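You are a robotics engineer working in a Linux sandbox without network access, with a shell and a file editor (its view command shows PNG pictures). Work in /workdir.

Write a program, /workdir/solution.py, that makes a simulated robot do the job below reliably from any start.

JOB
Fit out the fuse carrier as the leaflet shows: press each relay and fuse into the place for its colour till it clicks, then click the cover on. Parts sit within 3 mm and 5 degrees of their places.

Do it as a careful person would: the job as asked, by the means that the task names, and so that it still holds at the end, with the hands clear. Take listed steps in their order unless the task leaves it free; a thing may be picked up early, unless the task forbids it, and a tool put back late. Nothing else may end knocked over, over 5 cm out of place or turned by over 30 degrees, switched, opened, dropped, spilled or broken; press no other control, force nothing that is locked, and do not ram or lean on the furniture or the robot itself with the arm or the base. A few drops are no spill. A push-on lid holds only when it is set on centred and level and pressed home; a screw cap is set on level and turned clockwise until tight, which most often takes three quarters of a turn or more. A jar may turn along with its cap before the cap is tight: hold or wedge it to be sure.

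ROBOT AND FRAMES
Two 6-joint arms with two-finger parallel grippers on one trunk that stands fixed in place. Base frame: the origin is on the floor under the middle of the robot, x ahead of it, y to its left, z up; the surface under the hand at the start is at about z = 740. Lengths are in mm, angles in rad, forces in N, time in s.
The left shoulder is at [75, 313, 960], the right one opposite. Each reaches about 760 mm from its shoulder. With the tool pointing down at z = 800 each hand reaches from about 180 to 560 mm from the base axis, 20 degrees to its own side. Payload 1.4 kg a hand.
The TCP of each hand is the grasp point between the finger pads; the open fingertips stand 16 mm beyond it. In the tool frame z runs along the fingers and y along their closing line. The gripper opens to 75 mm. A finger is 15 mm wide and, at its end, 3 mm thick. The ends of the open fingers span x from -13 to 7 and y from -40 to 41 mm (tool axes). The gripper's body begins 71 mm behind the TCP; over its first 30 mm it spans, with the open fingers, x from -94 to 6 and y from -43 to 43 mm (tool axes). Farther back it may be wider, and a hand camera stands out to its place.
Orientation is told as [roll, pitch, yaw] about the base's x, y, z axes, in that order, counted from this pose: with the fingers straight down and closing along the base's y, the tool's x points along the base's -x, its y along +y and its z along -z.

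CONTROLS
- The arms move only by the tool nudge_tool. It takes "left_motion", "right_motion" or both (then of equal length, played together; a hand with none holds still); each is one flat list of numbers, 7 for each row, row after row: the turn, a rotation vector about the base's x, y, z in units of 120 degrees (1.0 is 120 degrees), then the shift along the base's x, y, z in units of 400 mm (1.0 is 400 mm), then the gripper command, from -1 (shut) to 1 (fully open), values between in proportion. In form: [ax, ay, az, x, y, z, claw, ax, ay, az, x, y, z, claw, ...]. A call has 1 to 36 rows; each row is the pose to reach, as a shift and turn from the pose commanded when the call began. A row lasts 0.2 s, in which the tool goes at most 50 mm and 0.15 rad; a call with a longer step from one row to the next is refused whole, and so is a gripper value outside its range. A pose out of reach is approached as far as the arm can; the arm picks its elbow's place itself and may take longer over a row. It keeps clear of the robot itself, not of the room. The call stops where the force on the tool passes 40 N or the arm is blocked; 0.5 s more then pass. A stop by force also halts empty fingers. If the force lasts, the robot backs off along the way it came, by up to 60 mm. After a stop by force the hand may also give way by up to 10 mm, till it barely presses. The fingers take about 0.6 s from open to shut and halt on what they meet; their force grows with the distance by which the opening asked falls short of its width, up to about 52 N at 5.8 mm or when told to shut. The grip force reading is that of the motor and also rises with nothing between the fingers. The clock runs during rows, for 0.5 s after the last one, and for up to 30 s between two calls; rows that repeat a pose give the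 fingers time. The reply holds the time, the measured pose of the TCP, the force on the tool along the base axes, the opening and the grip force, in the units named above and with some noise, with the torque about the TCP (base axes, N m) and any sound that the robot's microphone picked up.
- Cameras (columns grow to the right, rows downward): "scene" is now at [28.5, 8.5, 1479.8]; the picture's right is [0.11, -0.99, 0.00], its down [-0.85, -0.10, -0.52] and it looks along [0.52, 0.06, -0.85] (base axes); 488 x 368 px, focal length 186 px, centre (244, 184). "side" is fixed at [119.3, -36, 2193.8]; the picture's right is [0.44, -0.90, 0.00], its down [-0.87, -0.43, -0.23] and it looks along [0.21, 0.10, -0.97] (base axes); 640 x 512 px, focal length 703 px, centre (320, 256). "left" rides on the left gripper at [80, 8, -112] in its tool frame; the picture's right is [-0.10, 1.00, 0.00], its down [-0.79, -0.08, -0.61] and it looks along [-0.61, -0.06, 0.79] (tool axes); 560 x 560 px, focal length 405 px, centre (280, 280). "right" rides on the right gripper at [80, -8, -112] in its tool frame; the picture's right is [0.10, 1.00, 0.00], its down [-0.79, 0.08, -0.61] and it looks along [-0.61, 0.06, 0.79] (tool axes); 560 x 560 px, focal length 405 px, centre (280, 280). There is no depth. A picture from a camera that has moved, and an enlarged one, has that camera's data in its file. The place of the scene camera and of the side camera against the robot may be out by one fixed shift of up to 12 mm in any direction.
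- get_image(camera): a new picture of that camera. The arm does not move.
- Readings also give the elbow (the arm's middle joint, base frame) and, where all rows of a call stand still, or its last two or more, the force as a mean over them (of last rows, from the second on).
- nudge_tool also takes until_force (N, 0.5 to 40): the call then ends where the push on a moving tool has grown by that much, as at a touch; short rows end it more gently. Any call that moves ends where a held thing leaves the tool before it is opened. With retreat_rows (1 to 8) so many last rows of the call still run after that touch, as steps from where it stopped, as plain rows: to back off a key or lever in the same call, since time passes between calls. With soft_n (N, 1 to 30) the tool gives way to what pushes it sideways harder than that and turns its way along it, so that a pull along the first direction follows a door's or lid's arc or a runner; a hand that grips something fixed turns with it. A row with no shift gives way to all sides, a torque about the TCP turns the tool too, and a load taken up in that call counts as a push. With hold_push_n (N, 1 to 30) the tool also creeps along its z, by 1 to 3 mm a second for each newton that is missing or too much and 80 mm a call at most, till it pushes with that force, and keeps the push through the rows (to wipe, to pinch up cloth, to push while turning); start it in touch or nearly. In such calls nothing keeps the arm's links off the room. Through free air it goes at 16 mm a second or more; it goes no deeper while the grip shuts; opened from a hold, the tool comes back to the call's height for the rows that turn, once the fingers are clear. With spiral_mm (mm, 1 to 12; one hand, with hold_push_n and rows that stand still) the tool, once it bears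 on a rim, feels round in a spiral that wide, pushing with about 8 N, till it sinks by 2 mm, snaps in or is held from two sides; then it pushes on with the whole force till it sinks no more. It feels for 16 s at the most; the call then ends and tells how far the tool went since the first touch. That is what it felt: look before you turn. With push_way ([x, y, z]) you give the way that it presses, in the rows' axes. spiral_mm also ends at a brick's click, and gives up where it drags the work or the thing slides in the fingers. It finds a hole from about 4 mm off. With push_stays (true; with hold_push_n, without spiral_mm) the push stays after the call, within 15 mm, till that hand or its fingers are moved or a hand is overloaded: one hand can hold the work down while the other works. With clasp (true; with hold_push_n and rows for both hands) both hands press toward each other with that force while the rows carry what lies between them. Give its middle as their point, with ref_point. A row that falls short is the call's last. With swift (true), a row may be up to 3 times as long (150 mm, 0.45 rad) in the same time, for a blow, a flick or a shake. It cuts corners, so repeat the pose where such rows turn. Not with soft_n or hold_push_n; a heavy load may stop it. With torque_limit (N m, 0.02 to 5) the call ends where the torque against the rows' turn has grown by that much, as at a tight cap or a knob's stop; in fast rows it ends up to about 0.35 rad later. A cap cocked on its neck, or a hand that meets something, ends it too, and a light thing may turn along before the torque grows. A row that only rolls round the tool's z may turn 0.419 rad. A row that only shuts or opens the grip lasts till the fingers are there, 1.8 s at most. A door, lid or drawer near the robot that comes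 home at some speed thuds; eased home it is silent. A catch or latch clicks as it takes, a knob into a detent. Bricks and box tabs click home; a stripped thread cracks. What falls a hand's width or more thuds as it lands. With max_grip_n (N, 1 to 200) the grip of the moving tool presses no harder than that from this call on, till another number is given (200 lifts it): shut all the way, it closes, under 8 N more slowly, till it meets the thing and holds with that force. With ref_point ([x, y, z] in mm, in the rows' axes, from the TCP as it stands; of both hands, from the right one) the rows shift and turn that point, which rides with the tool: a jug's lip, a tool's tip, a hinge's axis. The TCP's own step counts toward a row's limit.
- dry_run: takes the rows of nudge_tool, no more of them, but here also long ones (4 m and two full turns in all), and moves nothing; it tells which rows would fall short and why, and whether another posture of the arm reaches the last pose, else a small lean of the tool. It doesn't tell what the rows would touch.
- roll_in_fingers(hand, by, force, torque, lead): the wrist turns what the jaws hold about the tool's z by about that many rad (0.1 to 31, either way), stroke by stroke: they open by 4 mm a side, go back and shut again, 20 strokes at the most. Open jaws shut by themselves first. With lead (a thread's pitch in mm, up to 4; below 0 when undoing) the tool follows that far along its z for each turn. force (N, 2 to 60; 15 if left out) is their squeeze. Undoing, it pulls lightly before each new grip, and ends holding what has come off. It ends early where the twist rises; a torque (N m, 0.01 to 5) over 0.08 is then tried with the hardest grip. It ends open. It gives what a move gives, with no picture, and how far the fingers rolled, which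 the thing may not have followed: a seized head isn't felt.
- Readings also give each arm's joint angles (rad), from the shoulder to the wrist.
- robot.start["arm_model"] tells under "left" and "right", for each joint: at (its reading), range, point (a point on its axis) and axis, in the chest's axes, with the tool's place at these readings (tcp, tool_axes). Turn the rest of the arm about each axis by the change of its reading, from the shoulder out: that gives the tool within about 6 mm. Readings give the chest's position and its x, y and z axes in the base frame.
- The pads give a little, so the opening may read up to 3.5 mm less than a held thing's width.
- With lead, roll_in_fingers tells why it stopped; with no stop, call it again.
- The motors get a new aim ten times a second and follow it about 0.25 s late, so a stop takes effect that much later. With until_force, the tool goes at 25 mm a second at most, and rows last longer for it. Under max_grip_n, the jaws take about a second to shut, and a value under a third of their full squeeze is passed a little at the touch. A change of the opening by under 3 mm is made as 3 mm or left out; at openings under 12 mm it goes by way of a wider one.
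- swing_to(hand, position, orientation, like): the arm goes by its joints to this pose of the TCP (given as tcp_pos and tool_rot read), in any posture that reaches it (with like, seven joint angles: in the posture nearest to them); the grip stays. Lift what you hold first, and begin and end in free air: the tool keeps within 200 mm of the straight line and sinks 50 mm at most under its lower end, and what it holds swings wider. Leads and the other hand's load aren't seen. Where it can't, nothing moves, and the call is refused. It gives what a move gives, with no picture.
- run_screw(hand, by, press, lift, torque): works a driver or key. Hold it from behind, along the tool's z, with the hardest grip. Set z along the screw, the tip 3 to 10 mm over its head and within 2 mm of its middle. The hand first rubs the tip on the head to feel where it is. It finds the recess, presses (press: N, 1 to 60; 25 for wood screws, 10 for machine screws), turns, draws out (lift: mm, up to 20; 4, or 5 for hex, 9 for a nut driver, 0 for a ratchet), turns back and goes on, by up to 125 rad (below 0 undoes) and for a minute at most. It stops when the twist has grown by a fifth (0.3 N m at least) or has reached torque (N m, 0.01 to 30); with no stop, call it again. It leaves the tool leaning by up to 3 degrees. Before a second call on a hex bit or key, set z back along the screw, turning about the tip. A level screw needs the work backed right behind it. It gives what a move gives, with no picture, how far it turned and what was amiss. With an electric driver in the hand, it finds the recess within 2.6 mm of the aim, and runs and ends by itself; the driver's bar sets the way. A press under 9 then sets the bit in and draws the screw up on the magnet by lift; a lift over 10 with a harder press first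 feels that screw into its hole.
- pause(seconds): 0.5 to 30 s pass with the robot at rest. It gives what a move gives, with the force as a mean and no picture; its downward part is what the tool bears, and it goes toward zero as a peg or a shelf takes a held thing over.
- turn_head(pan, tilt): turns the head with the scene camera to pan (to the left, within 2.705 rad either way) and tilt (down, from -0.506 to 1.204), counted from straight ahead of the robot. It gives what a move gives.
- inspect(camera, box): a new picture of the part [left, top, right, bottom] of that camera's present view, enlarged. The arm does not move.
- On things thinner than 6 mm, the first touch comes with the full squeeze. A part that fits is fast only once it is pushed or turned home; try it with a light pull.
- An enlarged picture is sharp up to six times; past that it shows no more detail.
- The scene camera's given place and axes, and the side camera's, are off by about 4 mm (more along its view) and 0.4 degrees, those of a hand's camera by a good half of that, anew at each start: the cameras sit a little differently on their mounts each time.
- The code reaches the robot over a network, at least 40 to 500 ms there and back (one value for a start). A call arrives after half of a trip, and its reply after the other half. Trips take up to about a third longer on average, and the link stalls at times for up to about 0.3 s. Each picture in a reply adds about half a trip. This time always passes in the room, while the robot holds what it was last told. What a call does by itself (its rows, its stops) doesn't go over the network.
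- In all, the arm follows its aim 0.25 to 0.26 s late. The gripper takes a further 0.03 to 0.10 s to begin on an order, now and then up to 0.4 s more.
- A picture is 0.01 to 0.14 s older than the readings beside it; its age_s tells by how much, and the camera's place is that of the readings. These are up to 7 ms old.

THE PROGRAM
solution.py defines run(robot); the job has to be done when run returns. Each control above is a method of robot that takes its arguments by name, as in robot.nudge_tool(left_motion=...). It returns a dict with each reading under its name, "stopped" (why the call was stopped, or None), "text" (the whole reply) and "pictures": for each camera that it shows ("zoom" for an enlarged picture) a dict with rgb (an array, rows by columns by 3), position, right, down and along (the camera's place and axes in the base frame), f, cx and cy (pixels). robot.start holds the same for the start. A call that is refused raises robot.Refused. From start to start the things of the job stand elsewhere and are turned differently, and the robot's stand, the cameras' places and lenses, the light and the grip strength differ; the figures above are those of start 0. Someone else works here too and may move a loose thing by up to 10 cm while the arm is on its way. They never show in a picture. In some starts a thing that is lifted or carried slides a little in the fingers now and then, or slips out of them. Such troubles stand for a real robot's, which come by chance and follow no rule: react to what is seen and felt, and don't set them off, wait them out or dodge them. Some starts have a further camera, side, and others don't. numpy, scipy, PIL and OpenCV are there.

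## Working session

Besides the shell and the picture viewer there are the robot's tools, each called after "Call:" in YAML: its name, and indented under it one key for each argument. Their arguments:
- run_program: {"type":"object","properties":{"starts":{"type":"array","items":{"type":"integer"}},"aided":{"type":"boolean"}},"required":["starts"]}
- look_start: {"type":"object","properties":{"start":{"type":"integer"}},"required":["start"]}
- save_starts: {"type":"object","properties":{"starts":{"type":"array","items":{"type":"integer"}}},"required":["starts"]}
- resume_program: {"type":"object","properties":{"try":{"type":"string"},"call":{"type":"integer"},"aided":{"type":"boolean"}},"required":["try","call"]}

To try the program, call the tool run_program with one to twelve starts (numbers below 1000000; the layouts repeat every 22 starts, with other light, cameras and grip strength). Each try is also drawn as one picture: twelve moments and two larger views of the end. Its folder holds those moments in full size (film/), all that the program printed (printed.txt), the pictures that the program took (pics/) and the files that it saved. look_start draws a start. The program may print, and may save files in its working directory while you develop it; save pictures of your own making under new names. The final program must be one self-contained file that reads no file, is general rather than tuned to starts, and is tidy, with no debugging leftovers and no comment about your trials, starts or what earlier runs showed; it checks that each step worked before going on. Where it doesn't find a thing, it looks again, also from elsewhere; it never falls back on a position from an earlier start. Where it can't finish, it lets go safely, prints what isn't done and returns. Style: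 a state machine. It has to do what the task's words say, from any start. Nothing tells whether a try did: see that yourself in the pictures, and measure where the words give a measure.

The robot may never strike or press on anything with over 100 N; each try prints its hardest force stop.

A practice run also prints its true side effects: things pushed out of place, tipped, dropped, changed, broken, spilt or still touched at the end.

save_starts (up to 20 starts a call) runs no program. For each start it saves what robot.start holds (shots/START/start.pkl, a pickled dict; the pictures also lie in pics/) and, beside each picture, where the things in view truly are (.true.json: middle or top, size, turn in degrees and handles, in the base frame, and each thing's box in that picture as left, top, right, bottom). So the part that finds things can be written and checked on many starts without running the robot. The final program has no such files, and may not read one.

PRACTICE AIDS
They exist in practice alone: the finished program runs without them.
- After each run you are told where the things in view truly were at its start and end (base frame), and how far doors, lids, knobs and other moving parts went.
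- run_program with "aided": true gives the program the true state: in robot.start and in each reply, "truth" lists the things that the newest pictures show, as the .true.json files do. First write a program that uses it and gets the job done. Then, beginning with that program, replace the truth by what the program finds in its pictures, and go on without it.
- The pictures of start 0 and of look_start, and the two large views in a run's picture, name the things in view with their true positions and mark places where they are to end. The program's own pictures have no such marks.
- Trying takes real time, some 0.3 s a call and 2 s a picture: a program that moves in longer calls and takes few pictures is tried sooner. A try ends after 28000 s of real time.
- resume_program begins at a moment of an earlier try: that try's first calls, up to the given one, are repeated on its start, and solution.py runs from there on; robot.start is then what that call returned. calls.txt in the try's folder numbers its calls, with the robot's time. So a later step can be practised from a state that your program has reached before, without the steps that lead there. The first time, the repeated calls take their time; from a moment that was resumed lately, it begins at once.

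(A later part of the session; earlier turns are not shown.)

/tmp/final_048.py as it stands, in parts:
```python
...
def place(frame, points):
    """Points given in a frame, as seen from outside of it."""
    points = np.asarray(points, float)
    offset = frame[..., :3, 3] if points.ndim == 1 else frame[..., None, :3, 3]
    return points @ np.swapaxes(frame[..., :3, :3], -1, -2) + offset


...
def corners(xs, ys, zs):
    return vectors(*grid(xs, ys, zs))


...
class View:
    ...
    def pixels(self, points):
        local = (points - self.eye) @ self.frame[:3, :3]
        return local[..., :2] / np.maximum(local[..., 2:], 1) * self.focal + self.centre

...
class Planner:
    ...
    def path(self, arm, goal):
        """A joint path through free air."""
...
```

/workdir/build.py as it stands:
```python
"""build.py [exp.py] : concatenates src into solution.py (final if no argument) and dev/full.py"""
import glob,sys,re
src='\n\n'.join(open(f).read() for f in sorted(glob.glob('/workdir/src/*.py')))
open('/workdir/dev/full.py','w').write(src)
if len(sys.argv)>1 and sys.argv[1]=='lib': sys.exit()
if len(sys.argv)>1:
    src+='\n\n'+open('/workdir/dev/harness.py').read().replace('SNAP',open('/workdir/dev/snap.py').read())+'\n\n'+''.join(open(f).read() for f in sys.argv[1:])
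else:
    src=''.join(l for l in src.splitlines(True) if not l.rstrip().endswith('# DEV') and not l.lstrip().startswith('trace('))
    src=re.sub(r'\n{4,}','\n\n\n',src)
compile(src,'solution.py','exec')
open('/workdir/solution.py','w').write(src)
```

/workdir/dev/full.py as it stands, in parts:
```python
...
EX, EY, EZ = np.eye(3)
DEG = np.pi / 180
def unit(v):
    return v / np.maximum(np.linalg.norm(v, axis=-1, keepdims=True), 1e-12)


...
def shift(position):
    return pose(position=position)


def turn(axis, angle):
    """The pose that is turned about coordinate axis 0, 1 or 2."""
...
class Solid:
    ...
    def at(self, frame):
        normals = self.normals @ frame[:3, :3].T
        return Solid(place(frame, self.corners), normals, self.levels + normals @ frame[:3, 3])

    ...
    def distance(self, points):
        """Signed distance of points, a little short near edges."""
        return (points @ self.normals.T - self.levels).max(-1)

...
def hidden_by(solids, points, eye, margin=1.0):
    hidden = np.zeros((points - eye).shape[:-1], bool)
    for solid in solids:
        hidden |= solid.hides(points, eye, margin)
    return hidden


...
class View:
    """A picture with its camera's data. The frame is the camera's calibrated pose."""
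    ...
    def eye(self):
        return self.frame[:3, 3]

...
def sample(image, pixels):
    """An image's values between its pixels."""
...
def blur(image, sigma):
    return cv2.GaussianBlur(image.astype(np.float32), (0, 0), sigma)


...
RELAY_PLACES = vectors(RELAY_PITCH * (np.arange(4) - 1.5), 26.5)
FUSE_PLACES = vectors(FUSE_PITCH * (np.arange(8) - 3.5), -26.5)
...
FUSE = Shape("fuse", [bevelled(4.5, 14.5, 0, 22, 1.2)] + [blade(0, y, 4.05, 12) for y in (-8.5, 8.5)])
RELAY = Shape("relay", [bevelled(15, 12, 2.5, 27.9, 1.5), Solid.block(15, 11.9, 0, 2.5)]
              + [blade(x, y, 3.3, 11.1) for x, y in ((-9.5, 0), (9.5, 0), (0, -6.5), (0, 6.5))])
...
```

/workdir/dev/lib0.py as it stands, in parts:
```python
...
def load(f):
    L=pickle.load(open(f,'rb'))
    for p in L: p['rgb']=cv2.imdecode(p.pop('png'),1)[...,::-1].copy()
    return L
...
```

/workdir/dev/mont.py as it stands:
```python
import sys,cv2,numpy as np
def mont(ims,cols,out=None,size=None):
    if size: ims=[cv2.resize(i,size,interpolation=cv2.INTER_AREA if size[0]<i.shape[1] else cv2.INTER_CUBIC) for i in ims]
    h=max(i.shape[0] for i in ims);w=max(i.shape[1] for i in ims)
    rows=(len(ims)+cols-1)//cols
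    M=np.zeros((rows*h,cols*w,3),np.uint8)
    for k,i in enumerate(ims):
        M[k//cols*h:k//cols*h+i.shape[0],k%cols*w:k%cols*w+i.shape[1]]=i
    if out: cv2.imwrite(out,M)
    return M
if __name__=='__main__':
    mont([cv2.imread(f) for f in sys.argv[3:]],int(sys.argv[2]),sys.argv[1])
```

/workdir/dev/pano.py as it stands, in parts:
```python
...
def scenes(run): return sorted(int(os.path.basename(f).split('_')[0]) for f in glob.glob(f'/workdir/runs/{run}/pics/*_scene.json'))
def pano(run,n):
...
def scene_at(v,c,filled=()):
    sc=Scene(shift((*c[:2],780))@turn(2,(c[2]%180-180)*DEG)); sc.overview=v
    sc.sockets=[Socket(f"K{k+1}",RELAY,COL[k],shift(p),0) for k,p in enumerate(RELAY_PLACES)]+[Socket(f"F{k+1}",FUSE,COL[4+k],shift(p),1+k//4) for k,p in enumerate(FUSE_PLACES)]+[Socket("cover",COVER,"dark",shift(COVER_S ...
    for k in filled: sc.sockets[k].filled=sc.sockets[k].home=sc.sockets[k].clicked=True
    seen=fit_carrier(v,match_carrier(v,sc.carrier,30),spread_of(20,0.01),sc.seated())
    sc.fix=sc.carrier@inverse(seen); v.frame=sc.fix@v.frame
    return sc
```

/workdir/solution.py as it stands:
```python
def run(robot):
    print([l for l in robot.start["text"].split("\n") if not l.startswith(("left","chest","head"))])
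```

```bash
cd /workdir && cp /tmp/final_048.py solution.py && python build.py lib && cd dev && cat > chg_data.py <<'E'
from pano import *
import pickle
L={0:(471,141,104.3),1:(516,-33,94),2:(475,193,95),3:(473,127,103),4:(494,18,92),5:(494,-43,84),6:(555,-78,79),7:(528,-4,105),8:(545,-49,82),9:(500,-52,84),10:(569,66,89),11:(510,12,96),
12:(500,-90,85),13:(479,133,104),14:(501,-138,79),15:(483,178,99),16:(544,26,89),17:(473,-108,78),18:(505,-12,91),19:(481,140,96.5),20:(527,60,100),21:(537,-27,81)}
out={}
for d in sorted(glob.glob('/workdir/runs/04[789]*'))[int(sys.argv[1])::2]:
    run=os.path.basename(d); s=int(run[9:])
    ns=scenes(run); c=L[s%22]
    sc=scene_at(pano(run,ns[4]),c); fix=sc.fix; vs=[]
    for n in ns[4:]:
        if not os.path.exists(f'{d}/pics/{n+5:03d}_zoom.json'): continue
        v=pano(run,n); v.frame=fix@v.frame
        px=v.pixels(place(sc.carrier,corners((-170,170),(-100,100),(-40,50)))); lo=np.maximum(px.min(0).astype(int),0); hi=px.max(0).astype(int)
        v.rgb=v.rgb[lo[1]:hi[1],lo[0]:hi[0]].astype(np.float16); v.centre=v.centre-lo
        vs.append((n,v.__dict__))
    out[s]=(sc.carrier,vs); print(s,len(vs),end='; ',flush=True)
pickle.dump(out,open(f'/tmp/chg{sys.argv[1]}.pkl','wb'))
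E
(python chg_data.py 0 > /tmp/c0.txt 2>&1 &) ; time python chg_data.py 1; sleep 20; cat /tmp/c0.txt; ls -la /tmp/chg*; cat ../src/e_shapes.py | head -60
```

```text
123 18; 125 15; 127 18; 129 13; 131 14; 133 17; 135 16; 137 26; 139 16; 141 21; 143 17; 145 18; 147 14; 149 20; 151 23; 153 14; 122 17; 124 22; 126 17; 128 18; 130 19; 132 13; 134 17; 136 18; 138 23; 140 20; 142 13; 144 15; 146 23; 148 20; 150 19; 152 19; 154 14; -rw-r--r-- 1 agent agent 196339194 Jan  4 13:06 /tmp/chg0.pkl
-rw-r--r-- 1 agent agent 185936461 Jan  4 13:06 /tmp/chg1.pkl
# ------------------------------------------------------ shapes and their edges
# A part's frame lies in the middle of its underside and is upright when the part is seated.

def bevelled(half_x, half_y, low, high, bevel):
    half = np.array([half_x, half_y, (high - low) / 2])
    return Solid.around(np.vstack([CUBE * (half - bevel * (1 - axis)) for axis in np.eye(3)]) + EZ * (low + high) / 2)


def blade(x, y, half_width, reach):
    outline = [corners((-0.5, 0.5), (-half_width, half_width), (0, 1.7 - reach)),
               corners((-0.3, 0.3), (1.3 - half_width, half_width - 1.3), -reach)]
    return Solid.around(np.vstack(outline) + (x, y, 0))


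class Shape:
    """A rigid thing made of convex pieces, with points along their edges. The first piece is its body."""

    def __init__(self, name, pieces, spacing=2.0, clear=()):
        self.name, self.pieces, self.body = name, pieces + list(clear), pieces[0]
        self.opaque, self.spacing = pieces, spacing
        self.corners = np.vstack([piece.corners for piece in self.pieces])
        self.low, self.high = self.body.corners.min(0), self.body.corners.max(0)
        self.middle = (self.low + self.high) / 2
        self.radius = length(self.corners - self.middle).max()
        rows = []
        for index, piece in enumerate(self.pieces):
            hull = ConvexHull(piece.corners)
            for face, neighbours in enumerate(hull.neighbors):
                for corner, other in enumerate(neighbours):
                    sides = hull.equations[[face, other], :3]
                    start, end = piece.corners[np.delete(hull.simplices[face], corner)]
                    count = int(length(end - start) / spacing) if length(end - start) > 3 else 0
                    if face < other and sides[0] @ sides[1] < 0.95:
                        rows += [np.r_[start + (end - start) * (i + 0.5) / count, unit(end - start), sides.ravel(),
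                                       index] for i in range(count)]
        rows = np.array(rows)
        self.points, self.directions = rows[:, :3], rows[:, 3:6]
        self.sides, self.owners = rows[:, 6:12].reshape(-1, 2, 3), rows[:, 12]

    def solids(self, frame):
        return [piece.at(frame) for piece in self.pieces]

    def edges_seen(self, view, frame):
        """What each edge point is worth: most on the outline, less on a crease, nothing where hidden."""
        eye = place(inverse(frame), view.eye)
        sight = unit(eye - self.points)
        facing = (np.einsum("nk,nsk->ns", sight, self.sides) > 0).sum(1)
        worth = np.array([0, 1, 0.3])[facing] * np.sqrt(1.0001 - (sight * self.directions).sum(1) ** 2)
        for index, piece in enumerate(self.opaque[:2]):
            others = np.flatnonzero((worth > 0) & (self.owners != index))
            worth[others[piece.hides(self.points[others], eye, -0.05)]] = 0
        return worth

    def resting(self, frame, level):
        """The same pose, raised or lowered till the thing bears on a level."""
        return shift(vectors(z=level - place(frame, self.corners)[..., 2].min(-1))) @ frame


FUSE = Shape("fuse", [bevelled(4.5, 14.5, 0, 22, 1.2)] + [blade(0, y, 4.05, 12) for y in (-8.5, 8.5)])
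RELAY = Shape("relay", [bevelled(15, 12, 2.5, 27.9, 1.5), Solid.block(15, 11.9, 0, 2.5)]
real	3m42.652s
user	3m31.882s
sys	0m4.234s
```

```bash
cd /workdir/dev && cat > chg_test.py <<'E'
from pano import *
import pickle
SO=[(RELAY,shift(p)) for p in RELAY_PLACES]+[(FUSE,shift(p)) for p in FUSE_PLACES]
def portrait(view,carrier,k):
    shape,seat=SO[k]; frame=carrier@seat
    xs,ys=(np.arange(-h-2,h+2.1) for h in shape.high[:2])
    points=place(frame,corners(xs,ys,shape.high[2]))
    others=[s.body.at(carrier@t) for j,(s,t) in enumerate(SO) if j!=k]
    points=points[~hidden_by(others,points+60*unit(points-view.eye),view.eye,2.5)|(shape.body.at(frame).distance(points-2.5*EZ)<-2.4)]
    p=np.log(sample(view.sm,view.pixels(points))+25)
    return p-np.median(p,0)
R={}
for f in (0,1):
    for s,(carrier,vs) in pickle.load(open(f'/tmp/chg{f}.pkl','rb')).items():
        P=[]
        for n,d in vs:
            v=View(**d); v.sm=blur(v.rgb,0.7); P.append([portrait(v,carrier,k) for k in range(12)])
        R[s]=np.array([[np.sqrt(((a[k]-b[k])**2).mean()) for k in range(12)] for a,b in zip(P,P[1:])]), np.array([[np.sqrt(((a[k]-b[k])**2).mean())/a[k].std() for k in range(12)] for a,b in zip(P,P[1:])])
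        if s==148: print([len(p) for p in P[0]]); print((R[s][0]*100).round().astype(int))
pickle.dump(R,open('/tmp/chgR.pkl','wb'))
for s,(a,b) in sorted(R.items()):
    first=a.argmax(0); print(s,[int(100*a[first[k]+1:,k].max(initial=0)) for k in range(12)],'|',[int(100*b[first[k]+1:,k].max(initial=0)) for k in range(12)])
E
time python chg_test.py
```

```text
[1015, 1015, 1015, 1015, 476, 476, 476, 476, 476, 476, 476, 476]
[[ 1  1  2 12  1  1  1  1  1  1  1  1]
 [ 1  1  1 25  1  1  1  1  1  1  1  1]
 [ 1  1  1  2  1  1  1  1  1  1  1  1]
 [36  1  1  1  5  5  2  1  1  1  1  1]
 [ 2 37  1  1  1  2  5  4  1  1  1  1]
 [ 2  1 35  1  1  1  1  2  6  4  1  1]
 [ 1  1  2 28  1  1  1  1  1  2  7  3]
 [ 1  1  1  1 38  3  1  1  1  1  1  1]
 [ 1  1  1  1  3 37  2  1  1  1  1  1]
 [ 1  1  1  1  1  4 45  2  1  1  1  1]
 [ 1  1  1  1  1  1  1  1  1  1  1  1]
 [ 1  1  1  1  1  1  2 45  2  1  1  1]
 [ 1  1  1  1  1  1  1  5 44  2  1  1]
 [ 1  1  1  1  1  1  1  1  3 44  2  1]
 [ 1  1  1  1  1  1  1  1  1  4 48  2]
 [ 1  1 39  1  1  1  2  1  2  3  1  1]
 [ 1  1  5  3  1  1  1  1  1  1  1  1]
 [ 1  1  5  3  1  1  1  1  1  1  1  1]
 [ 1  1  1  1  1  1  1  1  1  1  5 39]]
122 [3, 2, 3, 2, 6, 8, 7, 6, 6, 7, 8, 0] | [8, 10, 8, 7, 16, 24, 16, 15, 17, 20, 20, 0]
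123 [1, 1, 0, 2, 3, 4, 4, 5, 6, 6, 6, 0] | [3, 5, 2, 9, 10, 14, 10, 13, 17, 21, 17, 0]
124 [1, 2, 1, 0, 4, 5, 5, 5, 5, 6, 6, 0] | [3, 7, 3, 2, 12, 15, 11, 13, 13, 17, 17, 0]
125 [1, 1, 1, 0, 3, 3, 3, 3, 3, 3, 5, 0] | [4, 7, 4, 2, 8, 11, 8, 9, 9, 9, 12, 0]
126 [1, 2, 1, 1, 3, 5, 4, 5, 5, 5, 5, 0] | [2, 8, 4, 4, 10, 15, 10, 12, 14, 16, 13, 0]
127 [1, 2, 1, 26, 3, 3, 4, 5, 5, 5, 5, 0] | [3, 7, 4, 110, 10, 12, 11, 14, 13, 14, 14, 0]
128 [2, 2, 2, 2, 3, 4, 4, 4, 4, 4, 4, 0] | [7, 9, 7, 6, 9, 13, 10, 11, 11, 11, 11, 0]
129 [1, 2, 1, 1, 4, 4, 3, 3, 3, 4, 5, 0] | [4, 10, 4, 4, 12, 12, 7, 9, 9, 12, 13, 0]
130 [1, 2, 1, 0, 4, 5, 5, 6, 5, 6, 7, 0] | [3, 7, 4, 1, 13, 15, 13, 16, 14, 19, 17, 0]
131 [1, 2, 1, 0, 3, 3, 2, 3, 3, 3, 4, 0] | [2, 7, 4, 2, 9, 9, 5, 8, 9, 10, 10, 0]
132 [2, 2, 2, 1, 3, 5, 3, 5, 5, 5, 5, 0] | [6, 9, 8, 6, 10, 17, 9, 12, 13, 15, 15, 0]
133 [2, 2, 2, 1, 5, 5, 5, 5, 8, 7, 7, 0] | [6, 10, 6, 5, 15, 18, 14, 15, 22, 21, 19, 0]
134 [2, 3, 4, 1, 5, 5, 3, 4, 5, 5, 4, 0] | [6, 11, 12, 5, 14, 15, 8, 10, 12, 12, 10, 0]
135 [1, 1, 2, 0, 4, 4, 4, 6, 5, 6, 5, 0] | [3, 6, 5, 2, 12, 13, 11, 16, 14, 18, 14, 0]
136 [3, 2, 3, 2, 3, 5, 5, 5, 5, 6, 5, 0] | [7, 10, 7, 6, 9, 14, 11, 12, 12, 15, 13, 0]
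137 [2, 19, 2, 1, 4, 5, 4, 5, 5, 5, 5, 0] | [5, 75, 6, 4, 12, 14, 10, 13, 15, 16, 14, 0]
138 [2, 1, 2, 19, 3, 3, 3, 4, 5, 4, 4, 0] | [5, 6, 6, 65, 9, 11, 9, 10, 13, 13, 11, 0]
139 [2, 1, 1, 0, 5, 5, 6, 7, 7, 8, 8, 0] | [5, 7, 5, 2, 16, 18, 16, 20, 19, 24, 24, 0]
140 [1, 1, 1, 1, 6, 5, 4, 6, 5, 5, 4, 0] | [4, 6, 4, 3, 19, 16, 11, 17, 13, 17, 13, 0]
141 [2, 1, 2, 1, 4, 5, 4, 5, 5, 5, 5, 0] | [5, 7, 6, 5, 13, 17, 11, 15, 13, 16, 13, 0]
142 [1, 3, 1, 0, 2, 3, 2, 5, 3, 4, 5, 0] | [2, 13, 4, 2, 7, 10, 6, 13, 9, 11, 13, 0]
143 [1, 1, 2, 1, 3, 4, 5, 5, 4, 5, 6, 0] | [5, 7, 6, 4, 9, 14, 12, 13, 11, 14, 16, 0]
144 [2, 2, 2, 1, 4, 4, 5, 6, 4, 5, 6, 0] | [6, 9, 6, 5, 11, 14, 14, 16, 13, 17, 15, 0]
145 [2, 2, 2, 1, 3, 5, 4, 5, 5, 4, 4, 0] | [6, 7, 7, 5, 11, 15, 10, 11, 14, 13, 11, 0]
146 [19, 2, 2, 1, 5, 6, 6, 5, 5, 6, 8, 0] | [49, 9, 7, 5, 14, 18, 14, 13, 13, 16, 19, 0]
147 [2, 2, 2, 1, 3, 5, 4, 6, 4, 4, 4, 0] | [6, 6, 6, 5, 9, 17, 9, 15, 11, 12, 11, 0]
148 [1, 1, 5, 3, 3, 4, 2, 4, 3, 4, 4, 0] | [4, 4, 14, 10, 8, 12, 5, 11, 7, 11, 11, 0]
149 [3, 2, 3, 28, 3, 5, 4, 4, 5, 5, 5, 0] | [7, 9, 8, 114, 10, 17, 11, 12, 13, 14, 13, 0]
150 [1, 1, 1, 1, 4, 6, 5, 6, 5, 6, 6, 0] | [3, 6, 4, 3, 11, 17, 10, 15, 14, 17, 16, 0]
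151 [1, 1, 1, 0, 1, 1, 1, 5, 1, 0, 1, 0] | [3, 5, 4, 2, 6, 9, 6, 35, 6, 3, 4, 4]
152 [1, 2, 1, 0, 3, 4, 4, 4, 5, 5, 5, 0] | [3, 7, 4, 3, 10, 12, 11, 11, 13, 16, 14, 0]
153 [1, 2, 1, 0, 3, 5, 3, 4, 5, 5, 5, 0] | [4, 8, 4, 3, 11, 16, 8, 9, 14, 15, 12, 0]
154 [1, 1, 1, 0, 4, 5, 3, 6, 3, 5, 5, 0] | [3, 6, 4, 3, 13, 14, 8, 14, 9, 14, 14, 0]
real	0m11.900s
user	0m11.855s
sys	0m0.178s
```

```bash
cd /workdir/dev && cat > chg_test2.py <<'E'
from pano import *
import pickle
SO=[(RELAY,shift(p)) for p in RELAY_PLACES]+[(FUSE,shift(p)) for p in FUSE_PLACES]
def portrait(view,carrier,k,move=np.eye(4)):
    shape,seat=SO[k]; frame=carrier@seat@move
    xs,ys=(np.arange(-h-2,h+2.1) for h in shape.high[:2])
    return np.log(sample(view.rgb,view.pixels(place(frame,corners(xs,ys,shape.high[2]))))+25)
D=lambda a,b:(a-b).std()
M=[turn(0,5*DEG),turn(1,5*DEG),turn(2,5*DEG),shift(3*EZ)]
sim=[];same=[]
for f in (0,1):
    for s,(carrier,vs) in pickle.load(open(f'/tmp/chg{f}.pkl','rb')).items():
        if s==151: continue
        P=[]
        for n,d in vs:
            v=View(**d); v.rgb=v.rgb.astype('f4'); P.append([portrait(v,carrier,k) for k in range(12)])
        d=np.array([[D(a[k],P[-1][k]) for k in range(12)] for a in P])
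        sim.append([[D(portrait(v,carrier,k,m),P[-2][k]) for m in M] for k in range(10)])
        row=[]
        for k in range(12):
            big=np.flatnonzero(d[:,k]>.15); row.append(d[big.max()+1:,k].max())
            if len(big)!=big.max()+1: print('odd',s,k,(100*d[:,k]).astype(int))
        same.append(row); 
        last=[np.flatnonzero(d[:,k]>.15).max() for k in range(12)]
        if len(set(last))<12 or s in(127,137,138,146,149,148): print(s,last,len(P))
print(np.max(same,0)); print(np.min(sim,0).T); print(np.median(sim,0).T)
E
python chg_test2.py | sed 's/np.int64//g'; cd ..; grep -l "STATE DRAG" runs/*/log.txt | wc -l; grep -c "STATE DRAG" runs/04*/log.txt | grep -v ':0'; cat dev/tr.py | head -30
```

```text
138 [(1), (2), (3), (19), (7), (11), (12), (13), (15), (17), (18), (21)] 23
146 [(17), (4), (8), (9), (11), (12), (13), (14), (16), (19), (20), (21)] 23
148 [(3), (4), (15), (6), (7), (8), (9), (11), (12), (13), (14), (18)] 20
127 [(1), (2), (3), (4), (5), (6), (7), (8), (9), (11), (12), (16)] 18
137 [(6), (23), (9), (10), (14), (15), (16), (17), (18), (20), (22), (24)] 26
149 [(2), (3), (4), (5), (6), (8), (10), (11), (12), (14), (15), (18)] 20
[0.08 0.04 0.06 0.04 0.07 0.1  0.09 0.07 0.08 0.09 0.09 0.  ]
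[[0.32 0.21 0.29 0.21 0.19 0.19 0.22 0.17 0.2  0.17]
 [0.29 0.22 0.27 0.21 0.28 0.3  0.31 0.32 0.29 0.29]
 [0.11 0.09 0.11 0.08 0.08 0.13 0.09 0.11 0.08 0.09]
 [0.32 0.18 0.29 0.2  0.2  0.22 0.24 0.2  0.23 0.21]]
[[0.41 0.26 0.39 0.28 0.24 0.26 0.28 0.23 0.27 0.25]
 [0.36 0.28 0.36 0.26 0.34 0.38 0.37 0.35 0.35 0.35]
 [0.16 0.14 0.16 0.12 0.11 0.19 0.13 0.14 0.11 0.11]
 [0.4  0.24 0.37 0.25 0.27 0.28 0.3  0.25 0.28 0.26]]
47
runs/043_start248/log.txt:8
runs/043_start287/log.txt:3
"""tr.py RUN x y [r]: history of the truth near a spot"""
import sys,glob,pickle,numpy as np
run=sys.argv[1]; p=np.array([float(sys.argv[2]),float(sys.argv[3])]); r=float(sys.argv[4]) if len(sys.argv)>4 else 12; last=None
for f in sorted(glob.glob(f'/workdir/runs/{run}/views/*.pkl')):
    d=pickle.load(open(f,'rb')); T=[(t['name'][-5:],t['centre'],t['yaw'],t.get('tilt')) for t in d['truth'] or [] if np.hypot(*(np.array(t['centre'][:2])-p))<r and t['name'] in ('blade fuse','relay','fuse cover')]
    if T and T!=last: print(f"c{d['call']} v{int(f[-8:-4])}",*[f"{n} {' '.join(str(int(x)) for x in c)} y{y:.0f} t{t}" for n,c,y,t in T]); last=T
```

```bash
cd /workdir/dev && cat > chg_show.py <<'E'
from pano import *
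import pickle
SO=[(RELAY,shift(p)) for p in RELAY_PLACES]+[(FUSE,shift(p)) for p in FUSE_PLACES]
A={**pickle.load(open('/tmp/chg0.pkl','rb')),**pickle.load(open('/tmp/chg1.pkl','rb'))}
rows=[]
for s,k,i in ((138,3,19),(146,0,17),(137,1,23),(148,2,15)):
    carrier,vs=A[s]; row=[]; raw=[]
    for j in (i,i+1):
        v=View(**vs[j][1]); v.rgb=v.rgb.astype('f4'); u=v.pixels(place(carrier@SO[k][1],RELAY.middle)); z=4.5
        c=cv2.warpAffine(v.rgb,np.column_stack([np.eye(2)*z,130-u*z]),(260,260),flags=cv2.INTER_CUBIC); raw.append(c)
        c=(255*(np.clip(c,0,255)/255.)**.7).astype('u1'); cv2.putText(c,f'{s} pic {vs[j][0]}',(3,16),0,.55,(255,0,255),2); row.append(c)
    row.append(np.clip(128+2*(raw[1]-raw[0]),0,255).astype('u1')); rows.append(np.vstack(row))
    xs,ys=(np.arange(-h+1,h-.9,.5) for h in RELAY.high[:2])
    def P(j,m):
        v=View(**vs[j][1]); v.rgb=v.rgb.astype('f4'); return np.log(sample(v.rgb,v.pixels(place(carrier@SO[k][1]@m,corners(xs,ys,RELAY.high[2]))))+25)
    from scipy.optimize import minimize
    ref=P(i,np.eye(4)); r=min((minimize(lambda p:(P(i+1,shift((p[0],p[1],0))@turn(2,p[2]*DEG))-ref).std(),x0,method='Powell') for x0 in ([0,0,0],[2,2,0],[-2,2,0],[2,-2,0],[-2,-2,0])),key=lambda r:r.fun); print(s,r.x,r.fun)
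cv2.imwrite('/tmp/chg.png',np.hstack(rows)[...,::-1])
E
python chg_show.py; cat ../runs/048_start13[78]/printed.txt ../runs/049_start146/printed.txt
```

```text
138 [ 2.13 -1.17 -2.6 ] 0.08137582
146 [ 1.46 -0.52 -1.98] 0.07690738
137 [ 0.   -0.   -0.02] 0.08577819
148 [ 4.36 -1.58 -5.17] 0.1967549
Done: all relays and fuses and the cover are home.
Setbacks on the way: K2: the thing isn't where it was; K3: stopped in row 9 (right hand): the held thing left the tool; the commanded pose is now the measured one; F7: the thing isn't where it was; F7: no clear path.
Done: all relays and fuses and the cover are home.
Setbacks on the way: K4: the thing isn't where it was.
Done: all relays and fuses and the cover are home.
```

View /tmp/chg.png

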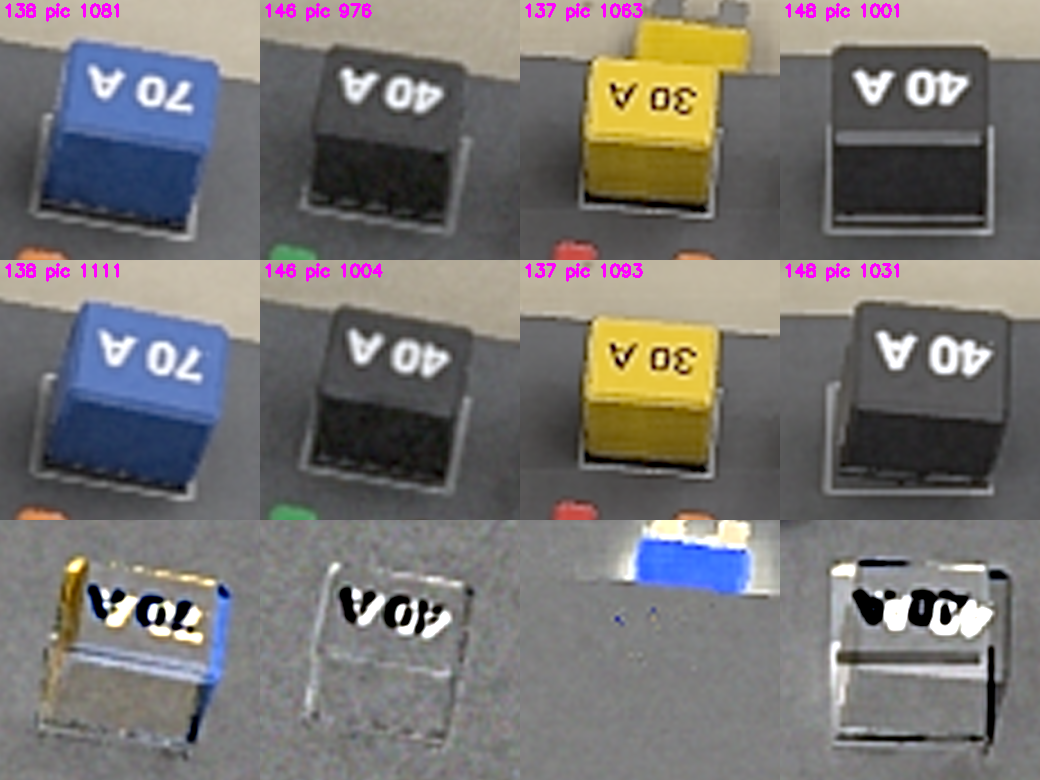

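```bash
cd /workdir && for a in "048_start138 1081 1111" "049_start146 976 1004"; do set -- $a; python - $1 $2 $3 <<'E'
import sys,glob,json,os,numpy as np
run=sys.argv[1]
for n in range(int(sys.argv[2]),int(sys.argv[3])+1):
    for f in glob.glob(f'/workdir/runs/{run}/pics/{n}_*.json'):
        j=json.load(open(f))
        if j['position'][2]<1400 or 'scene' in f: print(os.path.basename(f),np.round(j['position']),np.round(j['along'],2))
E
done; cd dev; cat > drag_stats.py <<'E'
from off import *
E
cat off.py | head -60; ls ../runs/043_start248/states | head -50 | tr '\n' ' '
```

```text
1081_scene.json [  31.    0. 1482.] [ 0.54  0.   -0.84]
1099_zoom.json [ 697. -164.  783.] [-0.04  1.    0.03]
1111_scene.json [  31.    0. 1482.] [ 0.54  0.   -0.84]
976_scene.json [  31.    0. 1482.] [ 0.54  0.   -0.84]
994_zoom.json [ 631. -112.  861.] [-0.16  0.91 -0.38]
1004_scene.json [  31.    0. 1482.] [ 0.54  0.   -0.84]
import sys,pickle,glob,time; sys.path.insert(0,'/workdir/dev')
import full
from full import *
from mont import mont
np.set_printoptions(precision=2,suppress=True,linewidth=200)
def verbose(on=True): full.trace=(lambda *a: print(*a) if a[0]!='view' else None) if on else (lambda *a:None)
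def lv(run,n):
    d=pickle.load(open(f'/workdir/runs/{run}/views/{n:04d}.pkl','rb'))
    v=View(d['camera'],cv2.imdecode(d['rgb'],1)[...,::-1].copy(),d['focal'],d['centre'],d['frame'],None if d['free'] is None else cv2.imdecode(d['free'],0))
    for k in d:
        if k not in ('rgb','free'): setattr(v,k,d[k])
    v.rgb=v.rgb.astype(np.float32)*d.get('gain',1)
    return v
def nv(run): return len(glob.glob(f'/workdir/runs/{run}/views/*.pkl'))
def bgr(v,g=.7): return (255*np.clip(v.rgb[...,::-1]/255.,0,1)**g).astype(np.uint8)
def dots(im,uv,c=(0,0,255),r=1):
    for u in np.reshape(uv,(-1,2)):
        if abs(u).max()<5000: cv2.circle(im,tuple(int(round(x*16)) for x in u),int(r*16),c,-1,cv2.LINE_AA,4)
    return im
def label(im,t): cv2.putText(im,str(t),(4,18),0,.6,(255,0,255),2); return im
D6=np.array([1,1,1,DEG,DEG,DEG])
def wire(v,shape,frame,radius=None,size=240,text=''):
    radius=radius or shape.radius*1.4; c=place(frame,shape.middle); k=size/2/(radius*v.scale(c)); o=v.pixels(c)*k-size/2
    im=cv2.warpAffine(bgr(v),np.column_stack([np.eye(2)*k,-o]),(size,size),flags=cv2.INTER_CUBIC)
    return label(dots(im,v.pixels(place(frame,shape.points[shape.edges_seen(v,frame)>0]))*k-o,(255,0,255),.6),text)
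exec(open('/workdir/dev/snap.py').read())
def lj(run,call):
    f=sorted(glob.glob(f'/workdir/runs/{run}/states/{call:04d}_*.pkl' if isinstance(call,int) else f'/workdir/runs/{run}/states/{call}.pkl'))[0]
    return load_job(f,None,vars(full))
def moves(run):
    f=open(f'/workdir/runs/{run}/moves.pkl','rb'); out=[]
    while True:
        try: out.append(pickle.load(f))
        except EOFError: return out
0103_READ_LEAFLET.pkl 0104_CHOOSE.pkl 0117_APPROACH.pkl 0120_DRAG.pkl 0129_CHOOSE.pkl 0144_APPROACH.pkl 0147_GRASP.pkl 0153_DECIDE.pkl 0154_PUT_DOWN.pkl 0155_RECOVER.pkl 0156_CHOOSE.pkl 0171_APPROACH.pkl 0174_GRASP.pkl 0181_DECIDE.pkl 0182_HAND_OVER.pkl 0200_DECIDE.pkl 0201_SET_IN.pkl 0209_PRESS.pkl 0212_CHECK.pkl 0214_CHOOSE.pkl 0229_APPROACH.pkl 0237_GRASP.pkl 0243_DECIDE.pkl 0244_HAND_OVER.pkl 0262_DECIDE.pkl 0263_SET_IN.pkl 0271_PRESS.pkl 0274_CHECK.pkl 0276_CHOOSE.pkl 0291_APPROACH.pkl 0294_GRASP.pkl 0299_DECIDE.pkl 0300_PUT_DOWN.pkl 0306_APPROACH.pkl 0309_GRASP.pkl 0314_DECIDE.pkl 0315_SET_IN.pkl 0325_PRESS.pkl 0328_CHECK.pkl 0330_CHOOSE.pkl 0345_SEARCH.pkl 0351_APPROACH.pkl 0354_GRASP.pkl 0361_DECIDE.pkl 0362_PUT_DOWN.pkl 0368_APPROACH.pkl 0373_GRASP.pkl 0377_DECIDE.pkl 0378_HAND_OVER.pkl 0396_DECIDE.pkl 
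```

```bash
cd /workdir && sed -n 1,96p src/h_robot.py; cat src/b_kinematics.py | sed -n 1,50p; cat dev/snap.py
```

```text
# --------------------------------------------------------------- the robot

FULL_OPENING = 75.0
ROW_SHIFT, ROW_TURN, MOST_ROWS = 45.0, 0.135, 36
ROW_UNITS = np.array([400.0] * 3 + [120 * DEG] * 3)
# Prior spread of what is calibrated: joint offsets, sag, play, the camera's seat and the arm's stand.
ARM_PRIOR = np.array([[0.02, 0.02, 0.02, 0.05, 0.06, 0.06],
                      [1e-5, 0.01, 0.01, 0.01, 0.005, 1e-5],
                      [0.002, 0.001, 0.001, 0.002, 0.003, 0.003],
                      [2.0, 2.0, 5.0, 0.004, 0.004, 0.004],
                      [4.0, 4.0, 2.0, 0.008, 0.008, 1e-5]])
# How far each joint rests short of its aim, without and with its load: always, and against the way that it went.
DROOP = np.array([[0.0, 2.3, -3.4, 0.5, 0.0, 0.0], [0.0, -4.0, 2.5, -2.8, -3.0, 0.0]]) / 1000
FRICTION = np.array([[3.3, 6.1, 3.1, 5.0, 3.6, 4.8], [0.0, 8.5, 3.3, 2.8, 8.4, 0.0]]) / 1000
WEIGHTS = {FUSE: 0.05, RELAY: 0.2, COVER: 1.5}   # N


def camera_pose(picture):
    axes = np.column_stack([picture["right"], picture["down"], picture["along"]])
    return pose(Rotation.from_matrix(axes).as_matrix(), picture["position"])


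class Arm:
    """One arm's latest readings, and what calibration says about its true pose."""

    def __init__(self, name, start):
        self.name = name
        chest = pose(np.transpose(start["chest axes"]), start["chest position"])
        axis, shoulder = place(chest, start["arm_model"][name]["point"][:2])
        self.base = np.array([axis[0], axis[1], shoulder[2]])
        self.drawn_stand = shift(self.base)
        self.errors = np.zeros_like(ARM_PRIOR)
        self.drift = np.zeros(6)   # the way that each joint last went, from -1 to 1
        self.joints = None
        self.read(start)
        self.aim = self.joints     # where the motors are told to go
        self.troubles = []         # postures in which a step has failed
        self.opening = self.width
        self.drawn_mount = inverse(forward(self.drawn_stand, self.joints)) @ camera_pose(start["pictures"][name])
        self.hand = Hand(self.drawn_mount)
        self.part = None           # what the hand holds
        self.hold = None           # and its pose in the tool frame

    def read(self, reply):
        turned = pose(Rotation.from_euler("xyz", reply[self.name + "_tool_rot"]).as_matrix())
        self.note_pose(shift(reply[self.name + "_tcp_pos"]) @ turned @ POINTING_DOWN)
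        self.width, self.posture = reply[self.name + "_width"], reply[self.name + "_joint angles"]
        self.force = np.array(reply[self.name + "_contact_force"])  # DEV
        self.torque = np.array(reply[self.name + "_ft_torque"]) * 1000  # DEV

    def note_pose(self, reading):
        joints = solve_joints(self.drawn_stand, reading)
        if self.joints is not None:
            self.drift = np.clip(self.drift + (joints - self.joints) / 0.002, -1, 1)
        self.joints = joints

    def misreading(self, joints, drift=0.0):
        return self.errors[0] + self.errors[1] * gravity_load(self.drawn_stand, joints) + self.errors[2] * drift

    def frames_at(self, joints, drift=0.0):
        return link_frames(self.stand, joints + self.misreading(joints, drift))

    def tool_at(self, joints, drift=0.0):
        return self.frames_at(joints, drift)[-1]

    def joints_for(self, tool):
        """The readings at which the tool truly has this pose."""
        joints = solve_joints(self.stand, tool)
        return joints - self.misreading(joints - self.errors[0])

    @property
    def tool(self):
        return self.tool_at(self.joints, self.drift)

    def solids(self, joints=None, loaded=False):
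        """The bulk of the hand, of the arm's links and, if asked for, of what it holds."""
        frames = self.frames_at(self.joints if joints is None else joints, self.drift)
        load = self.part.shape.solids(frames[-1] @ self.hold) if loaded and self.part else []
        return self.hand.solids(self.spread, frames[-1]) + [link.at(f) for link, f in zip(LINKS, frames[1:])] + load

    @property
    def spread(self):
        """How far apart the pads are; on a held thing the opening reads less than that."""
        if self.part is None:
            return self.width
        return (self.part.shape.high - self.part.shape.low)[np.abs(self.hold[1, :3]).argmax()]

    def lag(self, joints, way):
        """How far the joints stay short of their aims in each of these postures."""
        load = gravity_load(self.drawn_stand, joints)
        lag = DROOP[0] + DROOP[1] * load + (FRICTION[0] + FRICTION[1] * abs(load)) * way
        if self.part:
            middles = place(self.tool_at(joints) @ self.hold, self.part.shape.corners.mean(0))
            lag -= [self.strain(posture, middle, WEIGHTS[self.part.shape]) for posture, middle in zip(joints, middles)]
        return lag

# -------------------------------------------------------------- kinematics

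UPPER_ARM, FOREARM, ELBOW_BEND = 264.0, 252.2, 0.2402
SHOULDER_OUT, WRIST = 20.0, 74.0
WRIST_TO_TCP = np.array([44.0, 0.0, 166.5])
STIFFNESS = np.array([80, 80, 80, 10, 10, 10]) * 1000.0   # N mm / rad
JOINT_LOW = np.array([-2.0, -1.0, ELBOW_BEND + 0.12, -1.52, -1.45, -2.03])
JOINT_HIGH = np.array([2.0, 2.0, 2.85, 1.52, 1.45, 2.03])
POINTING_DOWN = turn(1, np.pi)


def link_frames(stand, joints):
    """The frames at the six joints and, last, at the TCP, of an arm that stands at a pose."""
    q = np.moveaxis(np.asarray(joints), -1, 0)
    steps = [stand @ turn(2, q[0]),
             shift(EX * SHOULDER_OUT) @ turn(1, q[1]),
             shift(EZ * UPPER_ARM) @ turn(1, q[2] - ELBOW_BEND),
             shift(EZ * FOREARM) @ turn(1, q[3] + ELBOW_BEND),
             shift(EZ * WRIST) @ turn(0, -q[4]),
             turn(2, q[5]),
             shift(WRIST_TO_TCP)]
    return list(itertools.accumulate(steps, np.matmul))


def forward(stand, joints):
    return link_frames(stand, joints)[-1]


def solve_joints(stand, tool):
    """Joint angles for tool poses; the elbow lies below its range where a pose is too far."""
    tool = inverse(stand) @ tool
    wrist = place(tool, -WRIST_TO_TCP)
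    azimuth = heading(wrist)
    local = turn(2, -azimuth) @ tool
    pitch = np.arctan2(local[..., 0, 2], local[..., 2, 2]) % (2 * np.pi)
    sway = np.arcsin(np.clip(local[..., 1, 2], -1, 1))
    roll = heading((turn(0, sway) @ turn(1, -pitch) @ local)[..., :3, 0])
    out = length(wrist[..., :2]) - SHOULDER_OUT - WRIST * np.sin(pitch)
    up = wrist[..., 2] - WRIST * np.cos(pitch)
    cosine = (out ** 2 + up ** 2 - UPPER_ARM ** 2 - FOREARM ** 2) / (2 * UPPER_ARM * FOREARM)
    bend = np.arccos(np.clip(cosine, -1, 1)) - np.maximum(cosine - 1, 0)
    shoulder = np.arctan2(out, up) - np.arctan2(FOREARM * np.sin(bend), UPPER_ARM + FOREARM * np.cos(bend))
    elbow = bend + ELBOW_BEND
    return np.stack([azimuth, shoulder, elbow, pitch - shoulder - elbow, sway, roll], -1)


def joint_room(joints):
    """How far the nearest joint is from the end of its range."""
    return np.minimum(joints - JOINT_LOW, JOINT_HIGH - joints).min(-1)


import pickle as _pk
def _named(G):
    d = {k: v for k, v in G.items() if isinstance(v, (type, G['Shape'])) and not k.startswith('_') and (not isinstance(v, type) or v.__module__ == G['Job'].__module__)}
    d.update({f'RACK{i}': r for i, r in enumerate(G['RACKS'])}); d.update({f'State.{s.name}': s for s in G['State']})
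    return d
def save_job(path, job, G):
    ids = {id(v): k for k, v in _named(G).items()}; ids[id(job.rig.robot)] = 'robot'
    def make(cls): pass
    class P(_pk.Pickler):
        def persistent_id(self, o):
            if id(o) in ids: return ids[id(o)]
            if isinstance(o, np.ndarray) and o.ndim == 3 and o.shape[2] == 3 and o.size > 3e5:
                return ('img', o.dtype.str, cv2.imencode('.jpg', np.clip(o * .8, 0, 255).astype(np.uint8), [cv2.IMWRITE_JPEG_QUALITY, 60])[1].tobytes())
    P(open(path, 'wb')).dump(job)
def load_job(path, robot, G):
    named = _named(G); named['robot'] = robot; named.setdefault('Lag', type('Lag', (), {}))
    class U(_pk.Unpickler):
        def persistent_load(self, k):
            if isinstance(k, tuple): return np.clip(cv2.imdecode(np.frombuffer(k[2], np.uint8), 1) * 1.25, 0, 255).astype(k[1])
            return named[k]
    job = U(open(path, 'rb')).load()
    job.__dict__.setdefault('effort', G['Counter']()); job.__dict__.setdefault('setbacks', [])
    for s in (job.scene.sockets if job.scene else []): s.__dict__.setdefault('dead_ends', [])
    if job.planner: job.planner.__dict__.setdefault('drags', [])
    return job
```

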